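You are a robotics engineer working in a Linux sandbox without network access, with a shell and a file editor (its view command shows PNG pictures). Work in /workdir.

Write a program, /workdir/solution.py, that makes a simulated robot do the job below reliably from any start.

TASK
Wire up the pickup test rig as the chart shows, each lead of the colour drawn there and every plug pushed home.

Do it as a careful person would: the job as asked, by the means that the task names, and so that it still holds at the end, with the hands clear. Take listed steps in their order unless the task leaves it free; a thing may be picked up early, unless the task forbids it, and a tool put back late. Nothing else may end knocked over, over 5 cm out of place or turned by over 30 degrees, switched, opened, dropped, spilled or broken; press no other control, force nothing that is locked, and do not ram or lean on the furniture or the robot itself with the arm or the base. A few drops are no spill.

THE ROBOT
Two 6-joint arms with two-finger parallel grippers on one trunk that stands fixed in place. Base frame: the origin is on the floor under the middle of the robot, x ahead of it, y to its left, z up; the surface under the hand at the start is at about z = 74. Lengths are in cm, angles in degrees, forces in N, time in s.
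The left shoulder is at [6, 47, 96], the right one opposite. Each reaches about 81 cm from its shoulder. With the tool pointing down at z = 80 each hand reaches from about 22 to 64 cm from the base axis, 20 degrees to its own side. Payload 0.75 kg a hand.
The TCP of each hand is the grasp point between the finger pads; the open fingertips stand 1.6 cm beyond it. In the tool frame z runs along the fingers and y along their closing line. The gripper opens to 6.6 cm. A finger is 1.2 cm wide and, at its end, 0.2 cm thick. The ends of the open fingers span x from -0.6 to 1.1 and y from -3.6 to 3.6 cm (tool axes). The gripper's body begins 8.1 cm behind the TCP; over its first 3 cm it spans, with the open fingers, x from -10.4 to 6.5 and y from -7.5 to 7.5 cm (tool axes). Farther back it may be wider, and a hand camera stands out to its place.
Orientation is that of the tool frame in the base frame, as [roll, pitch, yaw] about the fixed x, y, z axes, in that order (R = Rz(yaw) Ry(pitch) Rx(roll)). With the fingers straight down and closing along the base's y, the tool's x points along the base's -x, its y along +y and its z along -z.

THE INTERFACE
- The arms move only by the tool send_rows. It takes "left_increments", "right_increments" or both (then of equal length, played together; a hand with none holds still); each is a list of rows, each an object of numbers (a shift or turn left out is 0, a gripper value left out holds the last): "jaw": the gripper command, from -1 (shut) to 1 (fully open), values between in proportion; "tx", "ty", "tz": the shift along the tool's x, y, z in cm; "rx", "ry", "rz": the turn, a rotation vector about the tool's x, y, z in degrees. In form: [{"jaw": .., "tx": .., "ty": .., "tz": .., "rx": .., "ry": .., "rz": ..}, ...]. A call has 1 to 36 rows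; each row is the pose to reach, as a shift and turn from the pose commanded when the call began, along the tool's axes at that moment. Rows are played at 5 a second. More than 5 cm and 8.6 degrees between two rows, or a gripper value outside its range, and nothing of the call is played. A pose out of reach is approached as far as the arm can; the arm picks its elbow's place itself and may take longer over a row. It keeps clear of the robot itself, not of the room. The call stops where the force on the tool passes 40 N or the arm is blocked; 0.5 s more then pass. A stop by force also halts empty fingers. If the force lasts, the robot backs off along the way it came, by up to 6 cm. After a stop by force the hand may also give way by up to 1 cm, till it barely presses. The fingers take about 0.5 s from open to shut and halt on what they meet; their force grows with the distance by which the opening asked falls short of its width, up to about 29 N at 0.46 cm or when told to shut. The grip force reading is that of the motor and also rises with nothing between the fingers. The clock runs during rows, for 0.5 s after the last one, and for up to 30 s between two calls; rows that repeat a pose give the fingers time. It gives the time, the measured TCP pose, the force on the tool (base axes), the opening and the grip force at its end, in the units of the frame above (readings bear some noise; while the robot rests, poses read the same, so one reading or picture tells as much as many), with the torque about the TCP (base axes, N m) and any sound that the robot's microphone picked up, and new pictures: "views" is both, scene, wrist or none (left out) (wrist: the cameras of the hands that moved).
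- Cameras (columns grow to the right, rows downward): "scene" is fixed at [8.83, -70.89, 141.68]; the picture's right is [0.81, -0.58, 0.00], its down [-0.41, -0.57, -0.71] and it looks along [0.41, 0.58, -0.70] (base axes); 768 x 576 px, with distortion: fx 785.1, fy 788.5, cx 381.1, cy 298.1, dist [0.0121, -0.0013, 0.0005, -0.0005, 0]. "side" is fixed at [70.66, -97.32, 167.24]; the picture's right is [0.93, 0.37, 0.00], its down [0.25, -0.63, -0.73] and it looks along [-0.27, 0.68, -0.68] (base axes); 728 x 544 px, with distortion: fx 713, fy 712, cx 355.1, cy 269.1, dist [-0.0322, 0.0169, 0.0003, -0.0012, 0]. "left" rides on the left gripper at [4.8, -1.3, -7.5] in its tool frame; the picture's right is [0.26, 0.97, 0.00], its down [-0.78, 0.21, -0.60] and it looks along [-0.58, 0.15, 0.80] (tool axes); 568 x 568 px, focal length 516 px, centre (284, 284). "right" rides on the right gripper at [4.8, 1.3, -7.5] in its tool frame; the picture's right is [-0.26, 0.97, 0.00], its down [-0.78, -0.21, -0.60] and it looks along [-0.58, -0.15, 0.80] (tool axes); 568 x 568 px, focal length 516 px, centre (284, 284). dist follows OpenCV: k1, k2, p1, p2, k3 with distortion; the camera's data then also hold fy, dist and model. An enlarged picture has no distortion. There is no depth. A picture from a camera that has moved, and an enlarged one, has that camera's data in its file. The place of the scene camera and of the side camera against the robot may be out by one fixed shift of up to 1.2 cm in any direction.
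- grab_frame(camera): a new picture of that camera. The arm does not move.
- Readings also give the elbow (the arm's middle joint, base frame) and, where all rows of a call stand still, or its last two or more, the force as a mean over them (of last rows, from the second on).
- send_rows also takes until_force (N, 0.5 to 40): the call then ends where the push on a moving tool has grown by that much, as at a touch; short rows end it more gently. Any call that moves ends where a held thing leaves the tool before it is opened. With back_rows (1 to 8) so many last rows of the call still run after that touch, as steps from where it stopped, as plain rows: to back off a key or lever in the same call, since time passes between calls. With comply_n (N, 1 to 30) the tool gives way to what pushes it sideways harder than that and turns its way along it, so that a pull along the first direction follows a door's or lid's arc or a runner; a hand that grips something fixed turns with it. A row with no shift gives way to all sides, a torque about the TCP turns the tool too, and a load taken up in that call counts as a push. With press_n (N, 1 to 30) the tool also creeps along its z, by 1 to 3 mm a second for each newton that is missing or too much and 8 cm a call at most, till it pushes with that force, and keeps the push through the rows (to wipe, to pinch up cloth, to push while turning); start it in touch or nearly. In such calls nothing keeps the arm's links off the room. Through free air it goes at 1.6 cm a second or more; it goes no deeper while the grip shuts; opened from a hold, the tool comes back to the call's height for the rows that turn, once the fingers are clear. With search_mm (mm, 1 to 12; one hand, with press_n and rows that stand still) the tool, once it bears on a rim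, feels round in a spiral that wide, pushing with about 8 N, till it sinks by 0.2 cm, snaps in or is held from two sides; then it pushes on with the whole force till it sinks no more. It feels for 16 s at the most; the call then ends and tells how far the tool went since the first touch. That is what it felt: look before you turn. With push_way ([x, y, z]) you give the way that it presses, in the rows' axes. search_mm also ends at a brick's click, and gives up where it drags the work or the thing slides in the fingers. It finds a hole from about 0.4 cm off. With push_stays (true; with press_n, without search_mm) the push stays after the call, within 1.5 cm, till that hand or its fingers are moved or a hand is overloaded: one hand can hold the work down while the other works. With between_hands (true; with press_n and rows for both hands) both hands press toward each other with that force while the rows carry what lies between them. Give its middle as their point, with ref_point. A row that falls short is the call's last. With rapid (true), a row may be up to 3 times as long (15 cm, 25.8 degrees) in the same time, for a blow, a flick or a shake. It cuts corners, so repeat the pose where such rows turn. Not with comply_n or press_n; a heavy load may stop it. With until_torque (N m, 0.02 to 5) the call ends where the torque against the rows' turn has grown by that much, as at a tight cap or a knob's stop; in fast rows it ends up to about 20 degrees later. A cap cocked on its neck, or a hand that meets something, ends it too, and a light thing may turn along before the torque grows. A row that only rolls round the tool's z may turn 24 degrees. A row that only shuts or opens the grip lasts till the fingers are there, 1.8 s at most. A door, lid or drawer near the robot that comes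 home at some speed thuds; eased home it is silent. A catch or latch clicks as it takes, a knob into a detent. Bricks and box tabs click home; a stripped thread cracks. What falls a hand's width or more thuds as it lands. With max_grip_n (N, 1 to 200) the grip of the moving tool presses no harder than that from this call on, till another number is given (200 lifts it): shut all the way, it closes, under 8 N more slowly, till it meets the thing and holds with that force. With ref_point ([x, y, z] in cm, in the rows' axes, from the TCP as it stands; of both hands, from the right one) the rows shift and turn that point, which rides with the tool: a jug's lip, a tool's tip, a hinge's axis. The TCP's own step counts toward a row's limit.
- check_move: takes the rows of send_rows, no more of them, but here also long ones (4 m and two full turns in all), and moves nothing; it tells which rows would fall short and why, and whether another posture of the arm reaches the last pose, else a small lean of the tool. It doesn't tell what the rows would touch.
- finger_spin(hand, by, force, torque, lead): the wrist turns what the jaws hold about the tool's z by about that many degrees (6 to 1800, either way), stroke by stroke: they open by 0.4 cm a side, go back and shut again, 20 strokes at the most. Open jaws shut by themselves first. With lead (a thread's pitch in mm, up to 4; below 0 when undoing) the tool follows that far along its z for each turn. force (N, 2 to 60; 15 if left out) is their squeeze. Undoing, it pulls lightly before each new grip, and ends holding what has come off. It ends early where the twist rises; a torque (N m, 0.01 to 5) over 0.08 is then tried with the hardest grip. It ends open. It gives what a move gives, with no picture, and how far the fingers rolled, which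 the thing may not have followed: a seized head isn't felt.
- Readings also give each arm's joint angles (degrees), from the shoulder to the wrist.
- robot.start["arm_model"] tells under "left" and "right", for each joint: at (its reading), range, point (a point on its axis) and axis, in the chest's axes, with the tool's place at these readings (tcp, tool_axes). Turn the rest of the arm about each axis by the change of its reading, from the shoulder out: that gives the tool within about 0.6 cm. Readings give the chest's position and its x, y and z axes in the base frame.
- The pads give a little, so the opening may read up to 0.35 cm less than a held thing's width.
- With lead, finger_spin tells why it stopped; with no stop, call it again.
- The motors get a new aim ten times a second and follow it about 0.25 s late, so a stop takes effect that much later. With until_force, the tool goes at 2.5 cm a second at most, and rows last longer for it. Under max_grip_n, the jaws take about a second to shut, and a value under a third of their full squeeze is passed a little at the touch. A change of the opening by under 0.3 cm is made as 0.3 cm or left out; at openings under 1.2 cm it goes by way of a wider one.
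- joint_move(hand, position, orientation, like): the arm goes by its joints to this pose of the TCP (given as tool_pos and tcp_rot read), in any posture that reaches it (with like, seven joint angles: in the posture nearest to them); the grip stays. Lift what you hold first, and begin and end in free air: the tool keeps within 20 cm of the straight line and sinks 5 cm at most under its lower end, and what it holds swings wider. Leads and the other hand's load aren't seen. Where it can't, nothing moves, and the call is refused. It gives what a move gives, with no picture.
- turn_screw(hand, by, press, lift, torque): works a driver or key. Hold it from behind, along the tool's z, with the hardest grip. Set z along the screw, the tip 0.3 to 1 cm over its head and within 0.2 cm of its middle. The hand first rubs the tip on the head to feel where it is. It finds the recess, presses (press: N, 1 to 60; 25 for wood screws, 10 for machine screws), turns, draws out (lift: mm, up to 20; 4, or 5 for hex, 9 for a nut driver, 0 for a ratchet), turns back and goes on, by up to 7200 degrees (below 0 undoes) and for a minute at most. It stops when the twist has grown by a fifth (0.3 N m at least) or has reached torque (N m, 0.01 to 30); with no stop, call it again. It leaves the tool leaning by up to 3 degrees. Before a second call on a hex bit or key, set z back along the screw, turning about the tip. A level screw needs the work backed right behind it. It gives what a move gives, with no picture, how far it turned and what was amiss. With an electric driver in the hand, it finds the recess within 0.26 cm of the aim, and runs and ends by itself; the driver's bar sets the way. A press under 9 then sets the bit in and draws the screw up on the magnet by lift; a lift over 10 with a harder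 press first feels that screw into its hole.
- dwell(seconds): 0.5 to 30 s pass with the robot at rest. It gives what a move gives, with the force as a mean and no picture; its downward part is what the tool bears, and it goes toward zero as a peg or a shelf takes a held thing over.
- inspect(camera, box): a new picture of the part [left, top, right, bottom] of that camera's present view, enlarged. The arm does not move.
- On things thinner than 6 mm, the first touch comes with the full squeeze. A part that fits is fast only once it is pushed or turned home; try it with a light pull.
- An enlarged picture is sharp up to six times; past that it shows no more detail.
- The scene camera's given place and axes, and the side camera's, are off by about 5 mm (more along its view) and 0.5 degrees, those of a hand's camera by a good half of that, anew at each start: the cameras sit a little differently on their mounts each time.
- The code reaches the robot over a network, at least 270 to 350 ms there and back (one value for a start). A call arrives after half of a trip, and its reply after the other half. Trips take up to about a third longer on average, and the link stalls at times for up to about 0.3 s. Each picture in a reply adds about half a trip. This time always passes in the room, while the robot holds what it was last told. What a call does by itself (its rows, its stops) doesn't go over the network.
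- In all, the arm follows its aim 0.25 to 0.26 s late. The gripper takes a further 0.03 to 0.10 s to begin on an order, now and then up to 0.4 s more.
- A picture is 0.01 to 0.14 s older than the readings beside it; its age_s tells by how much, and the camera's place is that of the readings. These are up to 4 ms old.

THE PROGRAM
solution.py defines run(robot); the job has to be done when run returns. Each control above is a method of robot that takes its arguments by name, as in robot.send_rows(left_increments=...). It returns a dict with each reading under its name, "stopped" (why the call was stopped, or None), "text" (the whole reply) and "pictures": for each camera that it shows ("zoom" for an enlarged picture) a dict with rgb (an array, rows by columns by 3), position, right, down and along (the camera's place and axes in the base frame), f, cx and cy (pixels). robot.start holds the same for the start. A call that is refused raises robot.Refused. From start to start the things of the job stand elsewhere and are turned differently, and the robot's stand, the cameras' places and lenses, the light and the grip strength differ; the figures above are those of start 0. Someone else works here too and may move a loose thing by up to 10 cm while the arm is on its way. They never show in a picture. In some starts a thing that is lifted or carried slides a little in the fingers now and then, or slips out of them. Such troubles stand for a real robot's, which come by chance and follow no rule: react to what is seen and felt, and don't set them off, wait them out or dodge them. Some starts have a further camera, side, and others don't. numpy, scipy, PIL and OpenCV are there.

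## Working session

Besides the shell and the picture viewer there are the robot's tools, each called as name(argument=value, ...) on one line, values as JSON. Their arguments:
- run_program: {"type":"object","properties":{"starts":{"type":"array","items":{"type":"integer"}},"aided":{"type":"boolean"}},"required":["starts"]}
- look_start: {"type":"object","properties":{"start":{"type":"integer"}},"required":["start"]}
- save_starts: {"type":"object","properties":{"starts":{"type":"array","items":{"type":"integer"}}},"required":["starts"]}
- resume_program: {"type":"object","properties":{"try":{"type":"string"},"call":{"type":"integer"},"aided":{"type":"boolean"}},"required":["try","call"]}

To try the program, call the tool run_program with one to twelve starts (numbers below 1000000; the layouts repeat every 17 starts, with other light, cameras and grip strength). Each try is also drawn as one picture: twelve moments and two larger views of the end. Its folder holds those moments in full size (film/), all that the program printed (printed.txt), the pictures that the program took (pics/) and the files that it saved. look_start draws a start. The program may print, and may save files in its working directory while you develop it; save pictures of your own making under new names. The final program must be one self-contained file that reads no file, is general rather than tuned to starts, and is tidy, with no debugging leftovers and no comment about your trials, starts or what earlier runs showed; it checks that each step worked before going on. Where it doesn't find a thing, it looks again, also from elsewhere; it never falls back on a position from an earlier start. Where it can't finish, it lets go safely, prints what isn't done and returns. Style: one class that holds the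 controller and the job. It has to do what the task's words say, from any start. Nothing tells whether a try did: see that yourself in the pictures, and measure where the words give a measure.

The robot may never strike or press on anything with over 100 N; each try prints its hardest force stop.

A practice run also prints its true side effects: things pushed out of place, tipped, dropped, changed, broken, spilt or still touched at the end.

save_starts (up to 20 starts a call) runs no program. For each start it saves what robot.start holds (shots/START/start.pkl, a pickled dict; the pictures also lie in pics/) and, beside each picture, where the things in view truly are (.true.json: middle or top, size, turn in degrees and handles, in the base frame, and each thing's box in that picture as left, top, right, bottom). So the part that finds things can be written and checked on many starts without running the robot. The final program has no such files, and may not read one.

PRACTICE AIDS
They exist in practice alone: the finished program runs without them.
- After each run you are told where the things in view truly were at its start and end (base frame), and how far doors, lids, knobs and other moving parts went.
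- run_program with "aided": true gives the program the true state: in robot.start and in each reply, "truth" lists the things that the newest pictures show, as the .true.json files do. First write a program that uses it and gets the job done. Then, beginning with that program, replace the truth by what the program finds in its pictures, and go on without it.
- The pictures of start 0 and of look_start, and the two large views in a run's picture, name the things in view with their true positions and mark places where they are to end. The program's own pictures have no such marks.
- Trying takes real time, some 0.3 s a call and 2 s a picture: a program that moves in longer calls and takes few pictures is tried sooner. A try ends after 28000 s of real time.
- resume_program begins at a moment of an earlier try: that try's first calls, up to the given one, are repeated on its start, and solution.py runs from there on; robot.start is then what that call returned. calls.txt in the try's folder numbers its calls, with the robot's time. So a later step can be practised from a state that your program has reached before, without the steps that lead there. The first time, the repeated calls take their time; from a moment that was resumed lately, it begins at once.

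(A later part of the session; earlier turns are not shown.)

```bash
cd /workdir/src; wc -l *.py; sed -n 1,330p c_class.py
```

```text
   271 a_base.py
   368 b_vision.py
     5 build.py
  1059 c_class.py
    57 d_dev.py
     8 ed.py
     6 off.py
    22 t1.py
    23 t2.py
     6 t3.py
     7 t4.py
    15 t5.py
    23 t6.py
    15 t7.py
    18 t8.py
    10 t9.py
    14 x_back.py
    27 x_exp.py
     4 x_full.py
    10 x_look.py
    34 x_push.py
    27 x_sab.py
    17 x_seat.py
    12 x_tmp.py
    12 x_tone.py
    18 x_unplug.py
    11 x_watch.py
    18 x_yel.py
  2117 total

# ---------------------------------------------------------------- the controller and the job

class Wiring:
    """Drives both arms and does the job. A step that did not work raises RuntimeError."""

    def __init__(self, robot):
        self.robot, self.reading = robot, {}
        # An arm's grasp is 'plug', 'cord' or None; its plug is the pose of the nearest plug in the tool frame.
        # Askew marks a hold that is no good for plugging in.
        self.arms = {hand: SimpleNamespace(bias=np.zeros(6), way=np.zeros(6), errors=np.zeros(18), tips=np.zeros(3),
                                           moving=None, sightings=[], wood=None, grasp=None, plug=None, askew=False)
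                     for hand in SIDE}
        self.read(robot.start)
        for hand, arm in self.arms.items():
            arm.command = arm.q + sag(hand, arm.q)
            arm.mounts = [inverse(forward(hand, arm.q)) @ make_view(robot.start['pictures'][hand]).T]
        self.rig = self.lead = None
        self.holes = {}  # sockets with a plug in them, and where their holes were felt
        self.home = set()  # those whose plug has snapped in
        self.lanes = {}  # for each hand, the x at which it last took a lead off the table
        self.snapped = False

    # ------------------------------------------------------------ readings

    def call(self, control, **arguments):
        reply = getattr(self.robot, control)(**arguments)
        for sound in re.findall(r'\b(?:snap|pop)\b', reply['text']):
            self.snapped = sound == 'snap'
        if 'time' in reply:
            self.read(reply)
        return reply

    def read(self, reply):
        """Keeps the readings. The joint angles are made finer by the tool's pose."""
        self.reading = reply
        weights = np.repeat([100, 30], 3)
        for hand, arm in self.arms.items():
            q = np.delete(reply[hand + '_joint angles'], 2)
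            R = Rotation.from_euler('xyz', reply[hand + '_tcp_rot'], degrees=True).as_matrix()
            miss = twist(forward(hand, q), pose(R, reply[hand + '_tool_pos']))
            arm.q = q + np.linalg.lstsq(np.r_[jacobian(hand, q) * weights[:, None], 30 * np.eye(6)],
                                        np.r_[miss * weights, np.zeros(6)], rcond=None)[0]
            arm.width, arm.squeeze = reply[hand + '_gripper_width'], reply[hand + '_grip_force']

    def tool(self, hand, q=None):
        """The true pose of the tool, now or in another posture."""
        arm = self.arms[hand]
        return stand(arm.errors) @ forward(hand, (arm.q if q is None else q) + arm.errors[:6]) @ pose(p=arm.tips)

    def at(self, hand, point=GRASP):
        return moved(self.tool(hand), point)

    def look(self, hand, reply=None):
        """What a hand's camera sees, with the true poses of the camera and the tool."""
        arm = self.arms[hand]
        view = make_view((reply or self.call('grab_frame', camera=hand))['pictures'][hand])
        view.q, view.mount = arm.q, inverse(forward(hand, arm.q)) @ view.T
        view.width, view.wood = arm.width, arm.wood
        arm.mounts.append(view.mount)
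        view.T = true_camera(hand, view, arm.errors)
        view.tool = view.T @ inverse(np.median(arm.mounts, 0) @ offset(arm.errors[6:12])) @ pose(p=arm.tips)
        self.keep(view, hand)  #dev
        return view

    def check(self, hand):
        """Makes sure that the hand has the plug or the cord that it took."""
        arm, grasp = self.arms[hand], self.arms[hand].grasp
        if grasp == 'plug' and .8 < arm.width < 1.5 and arm.squeeze > 8:
            return
        if grasp == 'cord' and arm.width < .8 and cord_in_fingers(self.look(hand), self.lead.colour) > .45:
            return
        arm.grasp = None
        raise RuntimeError(f'the {hand} hand does not have the {grasp}')

    # ------------------------------------------------------------ planning

    def socket(self, name):
        return np.r_[self.rig + SOCKETS[name], TOP]

    def sockets(self):
        return np.array([self.socket(name) for name in SOCKETS])

    def clearance(self, points):
        """How far points stay from the rig, its plugs and the chart. The table may be touched."""
        (x, y), z = (points[:, :2] - self.rig).T, points[:, 2]
        boxes = BOXES + [(*SOCKETS[name], .7, .7, TOP + 4) for name in self.holes]
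        gaps = [np.max([abs(x - bx) - dx, abs(y - by) - dy, z - top], 0) for bx, by, dx, dy, top in boxes]
        chart = np.max([(16 + (z - TABLE) / 2 - x) * .9, abs(y) - 21, z - 102], 0)
        return np.min(gaps + [chart, z - TABLE + 1])

    def solve(self, hand, R, p, point=GRASP, near=None, reach=59.8, gap=.5):
        """The posture that brings a point of the tool to p, or None."""
        arm = self.arms[hand]
        qs, stretch = postures(hand, inverse(stand(arm.errors)) @ pose(R, p - R @ (point + arm.tips)))
        qs = [q for q in qs - arm.errors[:6] if 15 < stretch < reach and (q > LOWEST).all() and (q < HIGHEST).all()]
        near = arm.q if near is None else near
        q = min(qs, key=lambda q: abs(q - near) @ [0, 0, 0, 1, 1, .5], default=None)
        return q if qs and platform_gap(hand, q) > gap else None

    def place(self, hand, q, p, point, elbow=24):
        """Posture q with its three big joints turned so that a point of the tool is at p, or as near to it as the
        least bend of the elbow allows."""
        q = q.copy()
        for _ in range(8):
            miss = p - moved(self.tool(hand, q), point)
            if length(miss) < .002:
                break
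            J = jacobian(hand, q, point)[:3, :3]
            q[:3] += np.linalg.solve(J.T @ J + 1e-4 * np.eye(3), J.T @ miss).clip(-12, 12)
            q[2] = max(q[2], elbow)
        return q

    def within_reach(self, hand, R, p, point=GRASP):
        """p, drawn toward the shoulder till the hand reaches it."""
        while self.solve(hand, R, p, point, reach=59) is None and length((p - SHOULDER[hand]) * LEVEL) > 50:
            p = p - unit((p - SHOULDER[hand]) * LEVEL) / 2
        return p

    def route(self, hand, goal, point=GRASP, via=(), turned_at=1):
        """Postures up to the goal: a point of the tool goes straight from via to via while the wrist turns evenly."""
        start = q = self.arms[hand].q
        corners = np.array([self.at(hand, point), *via, moved(self.tool(hand, goal), point)])
        marks = np.r_[0, np.cumsum(length(np.diff(corners, axis=0)) + 1e-6)]
        count = int(max(marks[-1] / 1.5, abs(goal - start)[3:].max() / 4 / turned_at, 1))
        path = []
        for part in np.arange(1, count) / count:
            wrist = (start + (goal - start) * min(part / turned_at, 1))[3:]
            q = self.place(hand, np.r_[q[:3], wrist], between(corners, part * marks[-1], marks), point)
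            path.append(q)
        return path + [goal]

    def path(self, hand, R, p, point=GRASP, via=(), near=None, turned_at=1):
        goal = self.solve(hand, R, p, point, near)
        if goal is None:
            raise RuntimeError(f'the {hand} hand does not reach that far')
        return self.route(hand, goal, point, via, turned_at)

    # ------------------------------------------------------------ moving

    def play(self, commands, width=None, hold=1, **options):
        """Sends each hand's joint commands as rows."""
        commands = {hand: [*path] + [path[-1]] * hold for hand, path in commands.items()}
        jaw = {} if width is None else {'jaw': 2 * width / OPEN - 1}
        for start in range(0, len(next(iter(commands.values()))), 36):
            parts = {hand: path[start:start + 36] for hand, path in commands.items()}
            reply = self.call('send_rows', **options, **{
                hand + '_increments': [{**row(hand, self.arms[hand].command, q), **jaw} for q in part]
                for hand, part in parts.items()})
            cut = reply['stopped'] or 'out of reach' in reply['text']
            for hand, part in parts.items():
                self.arms[hand].command = self.arms[hand].q if cut else part[-1]
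            if reply['stopped']:
                raise RuntimeError(reply['stopped'])
            if cut:
                break
        return reply

    def steer(self, hand, commands, **options):
        """Plays commands one to a row, with more rows where a step is too long."""
        rows = []
        for a, b in zip([self.arms[hand].command, *commands], commands):
            rows += list(np.linspace(a, b, int(rows_needed(hand, [a, b], 3.5)[0]) + 2)[1:])
        return self.play({hand: rows}, **options)

    def commands_for(self, hand, path):
        """The commands for a hand's postures, which lead them by the sag and the friction, and which joints move."""
        arm = self.arms[hand]
        last, led = arm.q, []
        for q in path:
            moves = abs(q - last) > [.02, .03, .03, .25, .15, .25]
            arm.way, last = np.where(moves, np.sign(q - last), arm.way), np.where(moves, q, last)
            led.append(q + sag(hand, q) + arm.way * FRICTION + arm.bias)
        arm.moving = last != arm.q
        return np.where(arm.moving, [arm.command, *led], arm.command)

    def rest_of(self, hand, path):
        """The way on along a path from where the hand is."""
        reached = abs(np.array(path) - self.arms[hand].q)[:, :3].sum(1).argmin()
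        return self.route(hand, path[-1], via=[moved(self.tool(hand, q), GRASP) for q in path[reached + 1:-1]])

    def travel(self, paths, width=None, pace=3.5, hold=1, **options):
        """Takes the hands along their postures, and learns what the commands were off by. An arm that gets stuck,
        as it may where its wrist is straight, goes on from there."""
        for _ in range(4):
            commands = {hand: self.commands_for(hand, path) for hand, path in paths.items()}
            reply = self.play(paced(commands, pace), width, hold, **options)
            if 'out of reach' not in reply['text']:
                break
            paths = {hand: self.rest_of(hand, path) for hand, path in paths.items()}
        for hand, path in paths.items():
            arm = self.arms[hand]
            if abs(arm.q - path[-1]).max() < 6 and 'out of reach' not in reply['text']:
                rest = arm.command - arm.q - sag(hand, arm.q) - arm.way * FRICTION
                arm.bias = np.where(arm.moving, rest.clip(-1, 1), arm.bias)
        return reply

    def goto(self, hand, R, p, point=GRASP, via=(), near=None, turned_at=1, **options):
        return self.travel({hand: self.path(hand, R, p, point, via, near, turned_at)}, **options)

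    def swing_to(self, hand, goal, **options):
        """Goes by the joints, high above the table."""
        q = self.arms[hand].q
        return self.travel({hand: np.linspace(q, goal, int(abs(goal - q).max() / 4) + 2)[1:]}, **options)

    def shift(self, hand, step, **options):
        goal = self.place(hand, self.arms[hand].q, self.at(hand) + step, GRASP, 32)
        self.travel({hand: self.route(hand, goal)}, **options)

    def settle(self, hand, p, point, tolerance, tries=2):
        for _ in range(tries):
            if length(p - self.at(hand, point)) > tolerance:
                self.travel({hand: [self.place(hand, self.arms[hand].q, p, point)]})

    def grip(self, hand, width, **options):
        self.play({hand: [self.arms[hand].command]}, width, 2, **options)
        return self.arms[hand].width

    def bear(self, hand, q, point=GRASP, force=0 * UP):
        """Takes posture q and pushes there with this force."""
        arm = self.arms[hand]
        arm.way = np.sign(q - arm.q) * (abs(q - arm.q) > .1)
        command = q + sag(hand, q) + arm.bias + arm.way * FRICTION + strain(hand, q, point, force)
        self.steer(hand, np.linspace(arm.command, command, 4)[1:])

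    def ease(self, hand):
        self.bear(hand, self.arms[hand].q)

    def park(self, hand):
        goal = self.solve(hand, lean(0, 0), np.array([36, 62 * SIDE[hand], 104]), near=NEUTRAL)
        self.swing_to(hand, goal, pace=4.5)
        if abs(self.arms[hand].q - goal).max() > 10:
            raise RuntimeError(f'the {hand} arm does not get out of the way')

    def let_go(self, hand):
        """Opens, and draws the fingers back the way they point."""
        self.arms[hand].grasp = None
        self.grip(hand, 3)
        back = -self.tool(hand)[:3, 2]
        self.shift(hand, back * 6)
        self.shift(hand, back * LEVEL * 8 + UP * np.clip(106 - self.at(hand)[2], 0, 20))

    def withdraw(self, hand):
        if abs(self.at(hand)[1]) < 55 or self.at(hand)[2] < 100:
            self.let_go(hand)
            self.park(hand)

    def make_way(self, hand, p):
        """Takes the other hand away if it is near the place where this one is to work."""
        if (self.at(OTHER[hand]) - p)[1] * SIDE[hand] > -27:
            self.withdraw(OTHER[hand])

    # ------------------------------------------------------------ getting to know the rig and the arms

    def rig_in(self, view):
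        """The rig's middle as this view has it, or None."""
        rough = rough_rig(view)
        spots, sockets = empty_sockets(view, rough), np.array([(*rough + p, TOP) for p in SOCKETS.values()])
        known, seen = match_sockets(view, sockets, spots, 3)
        say('rig', rough, len(known))  #dev
        return rough + (hit(view, spots[seen, :2], TOP) - sockets[known]).mean(0)[:2] if len(known) > 4 else None

    def find_rig(self):
        """Finds the rig roughly: in the fixed cameras, or else in those of the hands."""
        cameras = [name for name in ('scene', 'side') if name in self.robot.start['pictures']]
        places = [self.rig_in(make_view(self.call('grab_frame', camera=name)['pictures'][name])) for name in cameras]
        for hand, x in product(SIDE, (42, 35)):
            if all(place is None for place in places):
                view = self.view_of(hand, np.array([x, 4 * SIDE[hand], TOP]), 42, 0, STEEP)
                places.append(view and self.rig_in(view))
                self.park(hand)
        places = [place for place in places if place is not None]
        if not places:
            raise RuntimeError('the rig is not to be seen')
        self.rig = np.mean(places, 0)

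    def view_of(self, hand, aim, distance, swivel, tilts):
        """Looks at the aim, with the first of these tilts that the arm reaches."""
        mount = self.arms[hand].mounts[0]
        for tilt in tilts:
            R = lean(azimuth_of(aim - SHOULDER[hand]) + swivel * SIDE[hand], tilt)
            q = self.solve(hand, R, aim, moved(mount, UP * distance), NEUTRAL, 58.5)
            if q is not None:
                return self.look(hand, self.swing_to(hand, q, width=OPEN, hold=2, views='wrist'))
        return None

    def fit_errors(self, hand):
        """Fits the errors of the joints, of the camera's mount and of the arm's stand to the sockets seen so far."""
        arm, sockets = self.arms[hand], self.sockets()

        def misses(errors):
            pixels = np.concatenate([project(view, sockets[known], true_camera(hand, view, errors)) - spots
                                     for view, known, spots in arm.sightings]).ravel()
            return np.r_[np.sign(pixels) * np.sqrt(8 * np.log1p(pixels ** 2 / 2)), errors / LIKELY_ERRORS]

        arm.errors = least_squares(misses, arm.errors, method='lm').x

    def calibrate(self, hand):
        """Looks at the empty sockets from many sides, and at the hand's own fingertips."""
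        arm, middle, views = self.arms[hand], np.r_[self.rig, TOP], []
        nearer = unit((SHOULDER[hand] - middle) * LEVEL)
        for swivel, tilt in ((0, 0), (-50, -12), (-100, -28), (0, 18), (50, -12), (100, -28), (25, 8), (-25, 8)):
            view = next(filter(None, (self.view_of(hand, middle + nearer * back, 27, swivel, [tilt])
                                      for back in range(2, 15, 3))), None)
            if view:
                views.append(view)
                spots = empty_sockets(view, self.rig)
                known, seen = match_sockets(view, self.sockets(), spots, (14, 9, 9, 4)[min(len(arm.sightings), 3)])
                say('  learn', hand, view.n, len(known))  #dev
                if len(known) > 3:
                    arm.sightings.append((view, known, spots[seen, :2]))
                    self.fit_errors(hand)
            if len(arm.sightings) == 6:
                break
        if len(arm.sightings) < 4:
            raise RuntimeError(f'the {hand} camera does not find the sockets')
        beside = np.r_[self.rig + (0, 27 * SIDE[hand]), TABLE]
        views = [self.view_of(hand, beside + (dx, 0, 0), 34, 0, STEEP) for dx in (-6, 6)] + views
        arm.wood, arm.tips = wood_colour(views[:2]), fingertip_shift(views)
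        say('tips', hand, arm.tips, 'errors', arm.errors)  #dev

    def prepare(self):
        for hand, arm in self.arms.items():
            self.park(hand)
            T = forward(hand, arm.command)
            self.call('joint_move', hand=hand, position=T[:3, 3].tolist(), like=np.insert(arm.command, 2, 0).tolist(),
                      orientation=Rotation.from_matrix(T[:3, :3]).as_euler('xyz', degrees=True).tolist())
        self.find_rig()
        for hand in SIDE:
            self.calibrate(hand)
```

```bash
cd /workdir/src; sed -n 330,700p c_class.py
```

```text
            self.calibrate(hand)
            self.park(hand)
        shift = np.mean([arm.errors[15:17] for arm in self.arms.values()], 0)
        self.rig -= shift
        for arm in self.arms.values():
            arm.errors[15:17] -= shift
        say('rig', self.rig, shift)  #dev

    # ------------------------------------------------------------ picking a lead up

    def search_table(self, hand, out):
        """The plugs of the lead's colour that lie on the table on this hand's side."""
        aims = [np.r_[self.rig + (dx, out * SIDE[hand]), TABLE] for dx in (-13, 0, 13)]
        self.make_way(hand, aims[1])
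        views = list(filter(None, (self.view_of(hand, aim, 34, 0, STEEP) for aim in aims)))
        points = grid(np.r_[self.rig + (2, 33 * SIDE[hand]), TABLE + .6], (29, 15, 0), .3)
        say('  table views', [v.n for v in views])  #dev
        return find_plugs(views, self.lead.colour, points[points[:, 0] > 19.5], FLAT_AXES, .5, FLAT) if views else []

    def views_of_rig(self):
        """Both hands in turn look down on the rig."""
        views = []
        for hand in SIDE:
            self.withdraw(OTHER[hand])
            aims = [np.r_[self.rig + (dx, dy * SIDE[hand]), TOP] for dx, dy in ((-9, 10), (9, 10), (7, -3), (-7, -3))]
            views += filter(None, (self.view_of(hand, aim, 34, 0, STEEP) for aim in aims))
            self.park(hand)
        say('  rig views', [v.n for v in views])  #dev
        return views

    def search_rig(self):
        """The loose plugs of the lead's colour on the rig or beside it, however they lie."""
        points = grid(np.r_[self.rig, TABLE + 5], (24, 22, 4.4), .4)
        points = points[points[:, 0] > 22]
        if self.lead.colour == 'black':
            x, y = (points[:, :2] - self.rig).T
            points = points[(abs(x - 13.5) > 1.8) | (abs(y) > 15.5)]  # the pickups' bars are black too
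        for hole in self.holes.values():
            points = points[length((points - hole) * [1, 1, .3]) > 1.2]
        return find_plugs(self.views_of_rig(), self.lead.colour, points, ALL_AXES, .42)

    def hold_for(self, hand, plug):
        """The best way for a hand to come down on a lying plug: its cost and the tool's orientation. The hand may
        come askew, since the shutting fingers turn the plug. A hold that is no good for plugging in costs more."""
        ways = []
        for skew, roll, tilt in product(range(-35, 36, 5), range(0, 360, 5), range(TILT, 131, 20)):
            along = turn(UP * skew) @ plug.axis
            closing = turn(along * roll) @ unit(np.cross(along, UP) + 1e-6)
            if abs(closing[2]) < .4:
                detour = 4 * (hand == self.lead.helper) + (6 + tilt / 30) * (tilt != TILT)
                ways.append((abs(skew) / 10 + abs(closing[2]) * 16 + detour, grasp_frame(along, closing, tilt)))
        for cost, R in sorted(ways, key=lambda way: way[0]):
            T = pose(R, plug.middle - R @ TABLE_GRASP)
            if (all(self.solve(hand, R, plug.middle + UP * z, TABLE_GRASP, reach=59.3) is not None for z in (0, 6))
                    and self.clearance(moved(T, HAND)) > .8
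                    and self.clearance(moved(T, finger_points(2.2)) + UP * .65) > 0):
                return cost, R
        return np.inf, None

    def opening_for(self, view, plug, closing):
        """How wide to open, and how far to go aside, so that the fingers take this plug but no neighbour."""
        faces = dict.fromkeys((-1, 1), 1.7 if self.clearance(plug.middle[None]) > 1.5 else 1.2)
        points = grid(plug.middle, (4, 4, 0), .25)
        for other in [other for colour in PIN for other in find_plugs([view], colour, points, FLAT_AXES, .45, FLAT)]:
            gap = (other.middle - plug.middle) @ closing
            if abs(gap) > .8 and abs((other.middle - plug.middle) @ plug.axis) < 2.5:
                faces[np.sign(gap)] = min(faces[np.sign(gap)], max(.6, abs(gap) / 2 - .1))
        return faces[1] + faces[-1], closing * (faces[1] - faces[-1]) / 2

    def shut(self, hand, grasp, plug):
        """Takes a plug or its cord, and keeps where the plug is in the tool frame."""
        arm, tool = self.arms[hand], self.tool(hand)
        middle, axis = moved(inverse(tool), plug.middle), plug.axis @ tool[:3, :3]
        self.grip(hand, 0)
        if grasp == 'plug':
            middle, axis = middle * [1, 0, 1], unit(axis * [1, 0, 1])
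            arm.askew = abs(tilt_of(axis) - TILT) > 13
        arm.grasp, arm.plug = grasp, SimpleNamespace(middle=middle, axis=axis)

    def pick(self, hand, plug):
        """Looks at a lying plug from close by, comes down till the fingertips bear lightly, and lifts it."""
        width, aside, toward_camera = 3.4, 0, unit(self.arms[hand].mounts[0][:3, 3] * [1, 0, 1])
        for lift in (6, 2.5):
            R = self.hold_for(hand, plug)[1]
            if R is None:
                raise RuntimeError('the plug lies out of reach')
            way = dict(via=[plug.middle + UP * 16], near=NEUTRAL, turned_at=.7) if lift == 6 else {}
            p = self.within_reach(hand, R, plug.middle + aside + unit(UP + R @ toward_camera) * lift, TABLE_GRASP)
            view = self.look(hand, self.goto(hand, R, p, TABLE_GRASP, **way, width=width, hold=2, views='wrist'))
            axes = [turn(UP * angle) @ plug.axis for angle in range(-45, 46, 15)]
            found = find_plugs([view], self.lead.colour, grid(plug.middle, (1.7, 1.7, 0), .2), axes, .4, FLAT)
            say('  pick view', view.n, [(p.middle - plug.middle, round(p.score, 2)) for p in found])  #dev
            if not found:
                raise RuntimeError('the plug is no longer there')
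            plug = max(found, key=lambda other: other.score - .2 * length(other.middle - plug.middle))
            if lift == 6:
                width, aside = self.opening_for(view, plug, unit(R[:, 1] * LEVEL))
        aim = plug.middle - plug.axis * .1 + aside
        self.settle(hand, aim + UP, TABLE_GRASP, .1)
        self.settle(hand, aim, TABLE_GRASP, .15, 1)
        self.bear(hand, self.place(hand, self.arms[hand].q, aim - UP * .3, TABLE_GRASP), TABLE_GRASP, -3 * UP)
        self.shut(hand, 'plug', plug)
        self.ease(hand)
        say('  closed', self.arms[hand].width, 'opening', width, 'at', self.at(hand, TABLE_GRASP) - aim, 'tilt', tilt_of(self.arms[hand].plug.axis))  #dev
        self.shift(hand, UP * max(TOP + 9 - aim[2], 3), pace=2.5)
        self.check(hand)

    def bends_wrongly(self, plug, plugs):
        """A cord keeps the bend that it lay in. Tells whether, with this plug in the first socket, the cord would bend
        away from the place where the worker is to take the second plug."""
        wrong_side = np.cross(plug.axis, UP) * SIDE[self.lead.worker] * (1 if inward(*self.lead.sockets) else -1)
        return any(length(plug.middle + wrong_side * 4 - other.middle) < 2.5 and other.score > plug.score - .1
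                   for other in plugs)

    def options(self, plugs):
        """The ways to pick the lead up, with their costs. Plugs that lie alone and have not been tried are best."""
        for plug, hand in product(plugs, SIDE):
            crowd = sum(2 * max(0, 2.6 - length(plug.middle - other.middle)) for other in plugs if other is not plug)
            tries = sum(length(plug.middle - p) < 1.2 for p in self.lead.tried)
            twisted = hand == self.lead.worker and self.bends_wrongly(plug, plugs)
            cost = self.hold_for(hand, plug)[0] + crowd + 4 * tries + 3 * twisted - 15 * plug.score
            if cost < np.inf:
                yield SimpleNamespace(cost=cost, tries=tries, hand=hand, plug=plug)

    def fetch(self):
        """Looks for the lead, first where it is likeliest to be, and picks it up."""
        lead, options = self.lead, []
        searches = [partial(self.search_table, hand, out) for hand in (lead.side, OTHER[lead.side]) for out in (27, 38)]
        searches.insert(0 if lead.carried else 2, self.search_rig)
        for search in searches:
            plugs = search()
            say('  found', [(p.middle, p.axis, round(p.score, 2)) for p in plugs])  #dev
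            options += self.options(plugs)
            if any(not option.tries and option.plug.score > .56 for option in options):
                break
        if not options:
            raise RuntimeError('no loose plug is within reach')
        best = min(options, key=lambda option: option.cost)
        say('  option', round(best.cost, 1), best.plug.middle, best.hand)  #dev
        lead.tried.append(best.plug.middle)
        if len(lead.tried) == 1:
            self.lanes[best.hand] = best.plug.middle[0]
        self.make_way(best.hand, best.plug.middle)
        self.pick(best.hand, best.plug)

    # ------------------------------------------------------------ from hand to hand

    def side_views(self, hand, aim, spread):
        """Looks at what is within about spread of the aim from two sides."""
        views = []
        for azimuth in (-42 * SIDE[hand], -78 * SIDE[hand]):
            R = lean(azimuth, TILT)
            p = self.within_reach(hand, R, aim - heading(azimuth) * (4 + 1.35 * spread))
            views.append(self.look(hand, self.goto(hand, R, p, width=OPEN, hold=3, views='wrist')))
        return views

    def plugs_in_air(self, hand, aim, spread, ceiling):
        """The plugs that hang within about spread of the aim."""
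        views = self.side_views(hand, aim, spread)
        points = grid(aim, (spread + 1, spread + 1, spread), .3)
        axes = [-UP] + [axis for axis in ALL_AXES if 20 < slant_of(axis) < 100]
        points = points[(points[:, 2] > TOP + 3) & (points[:, 2] < ceiling)]
        plugs = find_plugs(views, self.lead.colour, points, axes, .45 if spread > 3 else .54)
        for plug in plugs:
            plug.views = views
        say('  hanging', [v.n for v in views], [(p.middle - aim, p.axis, round(p.score, 2)) for p in plugs])  #dev
        return plugs

    def hanging_plug(self, hand, guess, spread, ceiling):
        """Finds the plug that hangs near the guess, in ever wider searches. A wide one is followed by a closer look,
        by which time a swinging lead has come to rest."""
        for more in (0, 3, 6):
            plugs = self.plugs_in_air(hand, guess + UP * more, spread + more, ceiling)
            if plugs and spread + more > 3:
                plugs = self.plugs_in_air(hand, plugs[0].middle, 3, ceiling)
            if plugs:
                return plugs[0]
        raise RuntimeError('no plug hangs there')

    def carrying(self, hand):
        """The orientation in which a hand carries its end of the lead."""
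        arm = self.arms[hand]
        return lean(FACING[hand], min(tilt_of(arm.plug.axis), 95) if arm.grasp == 'plug' else CORD_TILT)

    def aloft(self, hand):
        """Where a hand holds its plug so that the other one hangs free above the rig."""
        return np.array([self.rig[0] - 7, 5 * SIDE[hand], 121 if self.arms[hand].grasp == 'plug' else 113])

    def dangle(self, hand):
        """A hand lifts the lead by one end till it hangs free. Gives the plug that the other hand sees at the lower
        end."""
        arm, top = self.arms[hand], self.aloft(hand)
        p = self.at(hand, arm.plug.middle)
        via = [(*p[:2], max(p[2], 100)), (min(p[0], self.rig[0] + 6), p[1], max(p[2], top[2] - 4))]
        self.lead.carried = True
        self.goto(hand, self.carrying(hand), top, arm.plug.middle, via)
        self.check(hand)
        return self.hanging_plug(OTHER[hand], np.array([top[0] + 4, 3.5 * SIDE[hand], 100]), 6, top[2] - 4)

    def side_for(self, hand, p, point, axis, frame):
        """The azimuth to come from to p, with the orientation that frame gives for it. A plug that hangs aslant is
        to point to one side."""
        azimuths = FACING[hand] + np.arange(-50, 91, 10) * SIDE[hand]
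        for azimuth in sorted(azimuths, key=lambda a: max(abs(axis @ heading(a)), .2) + abs(a - FACING[hand]) / 300):
            if all(self.solve(hand, frame(azimuth), p - heading(azimuth) * back, point) is not None for back in (0, 7)):
                return azimuth
        return FACING[hand]

    def pinch(self, plug, p, azimuth, width=OPEN):
        """The helper comes from this side and pinches the cord at p, above the plug."""
        helper, R = self.lead.helper, lean(azimuth, CORD_TILT)
        say('  pinch', p, 'kink', ramp(slant_of(plug.axis), 15, 45), 'azimuth', azimuth, p - plug.middle)  #dev
        self.goto(helper, R, p - heading(azimuth) * 6, PINCH, width=width)
        self.goto(helper, R, p, PINCH, pace=2)
        self.settle(helper, p, PINCH, .3)
        self.shut(helper, 'cord', plug)

    def hand_cord(self):
        """The worker lifts the lead by one end, and the helper pinches the cord above the other plug, where it runs
        steeply upward."""
        helper, plug = self.lead.helper, self.dangle(self.lead.worker)
        cord = follow_cord(plug.views, self.lead.colour, plug)[2:]
        p, back = cord[1 + np.minimum(np.diff(cord[:, 2]), 1).argmax()], -heading(FACING[helper])
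        self.pinch(plug, p, self.side_for(helper, p, PINCH, plug.axis, partial(lean, tilt=CORD_TILT)))
        self.goto(helper, self.carrying(helper), p + back * 7 + UP * 8, PINCH, [p + back * 6], hold=2)
        self.check(helper)

    def meeting(self, first, second):
        """Where the second plug changes hands: on that side of the first socket from which the way to the second
        twists the cord least."""
        return self.socket(first) + (-7 if inward(first, second) else 8, 0, 13)

    def hand_back(self, first, second):
        """The worker, which has the second plug askew, holds it up for the helper to pinch its cord, and lets go."""
        worker, helper, held = self.lead.worker, self.lead.helper, self.arms[self.lead.worker].plug
        p = self.within_reach(helper, lean(FACING[helper], CORD_TILT), self.meeting(first, second) + UP * 6, PINCH)
        p = p - UP * 6 - heading(FACING[helper])
        frames = [lean(FACING[worker] - SIDE[worker] * more, np.clip(tilt_of(held.axis), TILT, 80)) for more in (20, 0)]
        R = next((R for R in frames if self.solve(worker, R, p, held.middle, reach=59) is not None), frames[-1])
        self.goto(worker, R, p, held.middle, [self.at(worker, held.middle) * LEVEL + UP * p[2]])
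        self.check(worker)
        plug = SimpleNamespace(middle=self.at(worker, held.middle), axis=self.tool(worker)[:3, :3] @ held.axis)
        cord = follow_cord(self.side_views(helper, p, 3), self.lead.colour, plug, 50)
        self.pinch(plug, cord[2:4].mean(0), FACING[helper], 3.6)
        self.shot(p, 16)  #dev
        self.check(helper)
        self.let_go(worker)

    def take(self, plug, azimuth, slant=0, higher=.2):
        """The worker takes a hanging plug, with the hand rolled aside by at least this slant. The opening tells how it
        went: the fingers fell short, went too deep, or met the body's corners and have to come from another side."""
        hand = self.lead.worker
        arm, aim = self.arms[hand], plug.middle - plug.axis * higher
        ways = [way for way in azimuth + np.arange(-30, 21, 5) * SIDE[hand]
                if self.solve(hand, taking(plug.axis, way, slant), aim, reach=59.5) is not None] or [azimuth]
        widths = dict.fromkeys((ways[0], ways[-1], ways[len(ways) // 2]), 0)
        for _ in range(6):
            way = min(widths, key=widths.get)
            R = taking(plug.axis, way, slant)
            self.grip(hand, 3.6)
            self.goto(hand, R, aim - heading(way) * 3.5)
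            self.goto(hand, R, aim, pace=1.5)
            self.settle(hand, aim, GRASP, .15, 3)
            self.shut(hand, 'plug', plug)
            say('  take', int((way - azimuth) * SIDE[hand]), arm.width, self.look(hand).n)  #dev
            if arm.width < 1.05:
                deeper = heading(way) * (.8 if arm.width < .4 else max(4 * (arm.width - 1.12), -1))
                aim, plug.middle = aim + deeper, plug.middle + deeper
                continue
            widths[way] = arm.width
            if arm.width < max(1.145, min(widths.values()) + .025):
                break
        self.check(hand)

    def seat(self):
        """With a light grip the worker slides its fingers a little along the plug, against the cord that the helper
        holds. That lets the plug roll onto its flats, where it neither slips nor turns."""
        hand, arm = self.lead.worker, self.arms[self.lead.worker]
        start, axis, before = self.at(hand), self.tool(hand)[:3, :3] @ arm.plug.axis, self.look(hand)
        enough = .4 + .3 * ramp(arm.width, 1.1, 1.16)
        try:
            self.grip(hand, 0, max_grip_n=1)
            for more in np.arange(.5, 2.2, .2):
                self.bear(hand, self.place(hand, arm.q, start + axis * more, GRASP))
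                slip = plug_slip(before, self.look(hand), arm.plug)
                say('   slide', more, 'moved', (self.at(hand) - start) @ self.tool(hand)[:3, :3] @ turn(ACROSS * 50), 'slip', slip, arm.width, arm.squeeze, self.nview)  #dev
                if slip > enough:
                    break
        finally:
            self.grip(hand, 0, max_grip_n=200)
        arm.plug.middle = arm.plug.middle - arm.plug.axis * slip
        say('  seated', arm.width, slip, self.look(hand).n)  #dev
        self.check(hand)
        if slip > 1.2:
            arm.grasp = None
            raise RuntimeError('the plug has slid too far through the fingers')

    def take_first(self):
        """The helper lifts the lead by one end, and the worker takes the plug at the other, rolled so that the top
        of its hand passes the cord. Hanging so long, the plug gives way a little to the fingers."""
        worker, helper = self.lead.worker, self.lead.helper
        self.make_way(helper, np.r_[self.rig[0], 0, TOP])
        plug = self.dangle(helper)
        azimuth = self.side_for(worker, plug.middle, GRASP, plug.axis, partial(taking, plug.axis, slant=18))
        plug.middle = plug.middle + heading(azimuth) * .2
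        self.take(plug, azimuth, 18)

    def take_second(self, first, second):
        """The worker takes the plug that hangs right below the helper's fingers, and the helper lets go. The helper
        points a little toward the first socket, which keeps the cord out of the worker's way."""
        worker, helper, arm = self.lead.worker, self.lead.helper, self.arms[self.lead.helper]
        place = self.meeting(first, second)
        azimuths = FACING[helper] - SIDE[helper] * np.arange(0 if inward(first, second) else 40, -1, -10)
        for _ in range(2):
            frames = [upright(arm.plug.axis, azimuth) for azimuth in azimuths]
            R = next((R for R in frames if self.solve(helper, R, place, arm.plug.middle) is not None), frames[-1])
            p = self.within_reach(helper, R, place, arm.plug.middle)
            self.goto(helper, R, p, arm.plug.middle)
            self.check(helper)
            plug = self.hanging_plug(worker, p, 3, p[2] + 9)
            if slant_of(plug.axis) < 18:
                break
            tool = self.tool(helper)
            arm.plug = SimpleNamespace(middle=moved(inverse(tool), plug.middle), axis=plug.axis @ tool[:3, :3])
        self.take(plug, FACING[worker], higher=.85)
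        self.seat()
        self.let_go(helper)

    def let_down(self, giver):
        """One hand lets go of its end of the lead, near where that will hang from the other."""
        places = {OTHER[giver]: self.aloft(OTHER[giver]) - UP * 3, giver: self.aloft(giver) * LEVEL + UP * 102}
        paths = {}
        with suppress(RuntimeError):
            for hand, p in places.items():
                point = self.arms[hand].plug.middle
                via = [self.at(hand, point) + (0, 4 * SIDE[hand], 5)]
                paths[hand] = self.path(hand, self.carrying(hand), p, point, via)
            self.travel(paths, pace=2.5)
        self.let_go(giver)

    # ------------------------------------------------------------ plugging in

    def approaches(self, hand, name):
        """The azimuths to come from, and how good each is: clear of plugs and the robot, with the wrist bent."""
        socket, scores = self.socket(name), {}
        others = np.reshape([self.socket(other) - socket for other in self.holes if other != name], (-1, 3))
        for azimuth in azimuth_of(socket - SHOULDER[hand]) + np.arange(-60, 61, 5):
            R = lean(azimuth, TILT)
            qs = [self.solve(hand, R, socket + UP * z, near=NEUTRAL, reach=59.6) for z in (BODY, 8)]
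            if all(q is not None for q in qs):
                back, aside = -others @ heading(azimuth), abs(others @ heading(azimuth + 90))
                room = (aside - np.minimum(2.2 + back / 4, 4.4))[abs(back - 7) < 9].min(initial=2)
                free = min(self.clearance(moved(self.tool(hand, qs[0]), HAND)), 1) + min(platform_gap(hand, qs[0]), 2.5)
                bend = min(30, *(abs(q[4]) for q in qs))
                scores[azimuth] = 10 * room + 6 * free + bend / 3 - abs(azimuth - FACING[hand]) / 15
        return scores

    def approach(self, hand, name):
        scores = self.approaches(hand, name)
        if not scores:
            raise RuntimeError(f'the {hand} hand does not reach {name}')
        say('  approach', name, max(scores, key=scores.get), max(scores.values()))  #dev
        return max(scores, key=scores.get)

    def standing(self, hand, socket, azimuth):
        """The tool's orientation in which its plug stands upright in the socket, or as nearly so as the arm reaches."""
        plug = self.arms[hand].plug
        frames = [upright(plug.axis, azimuth) @ turn(ACROSS * -back) for back in range(7)]
        return next((R for R in frames if self.solve(hand, R, socket + UP * BODY, plug.middle, reach=59.6) is not None),
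                    frames[0])
```

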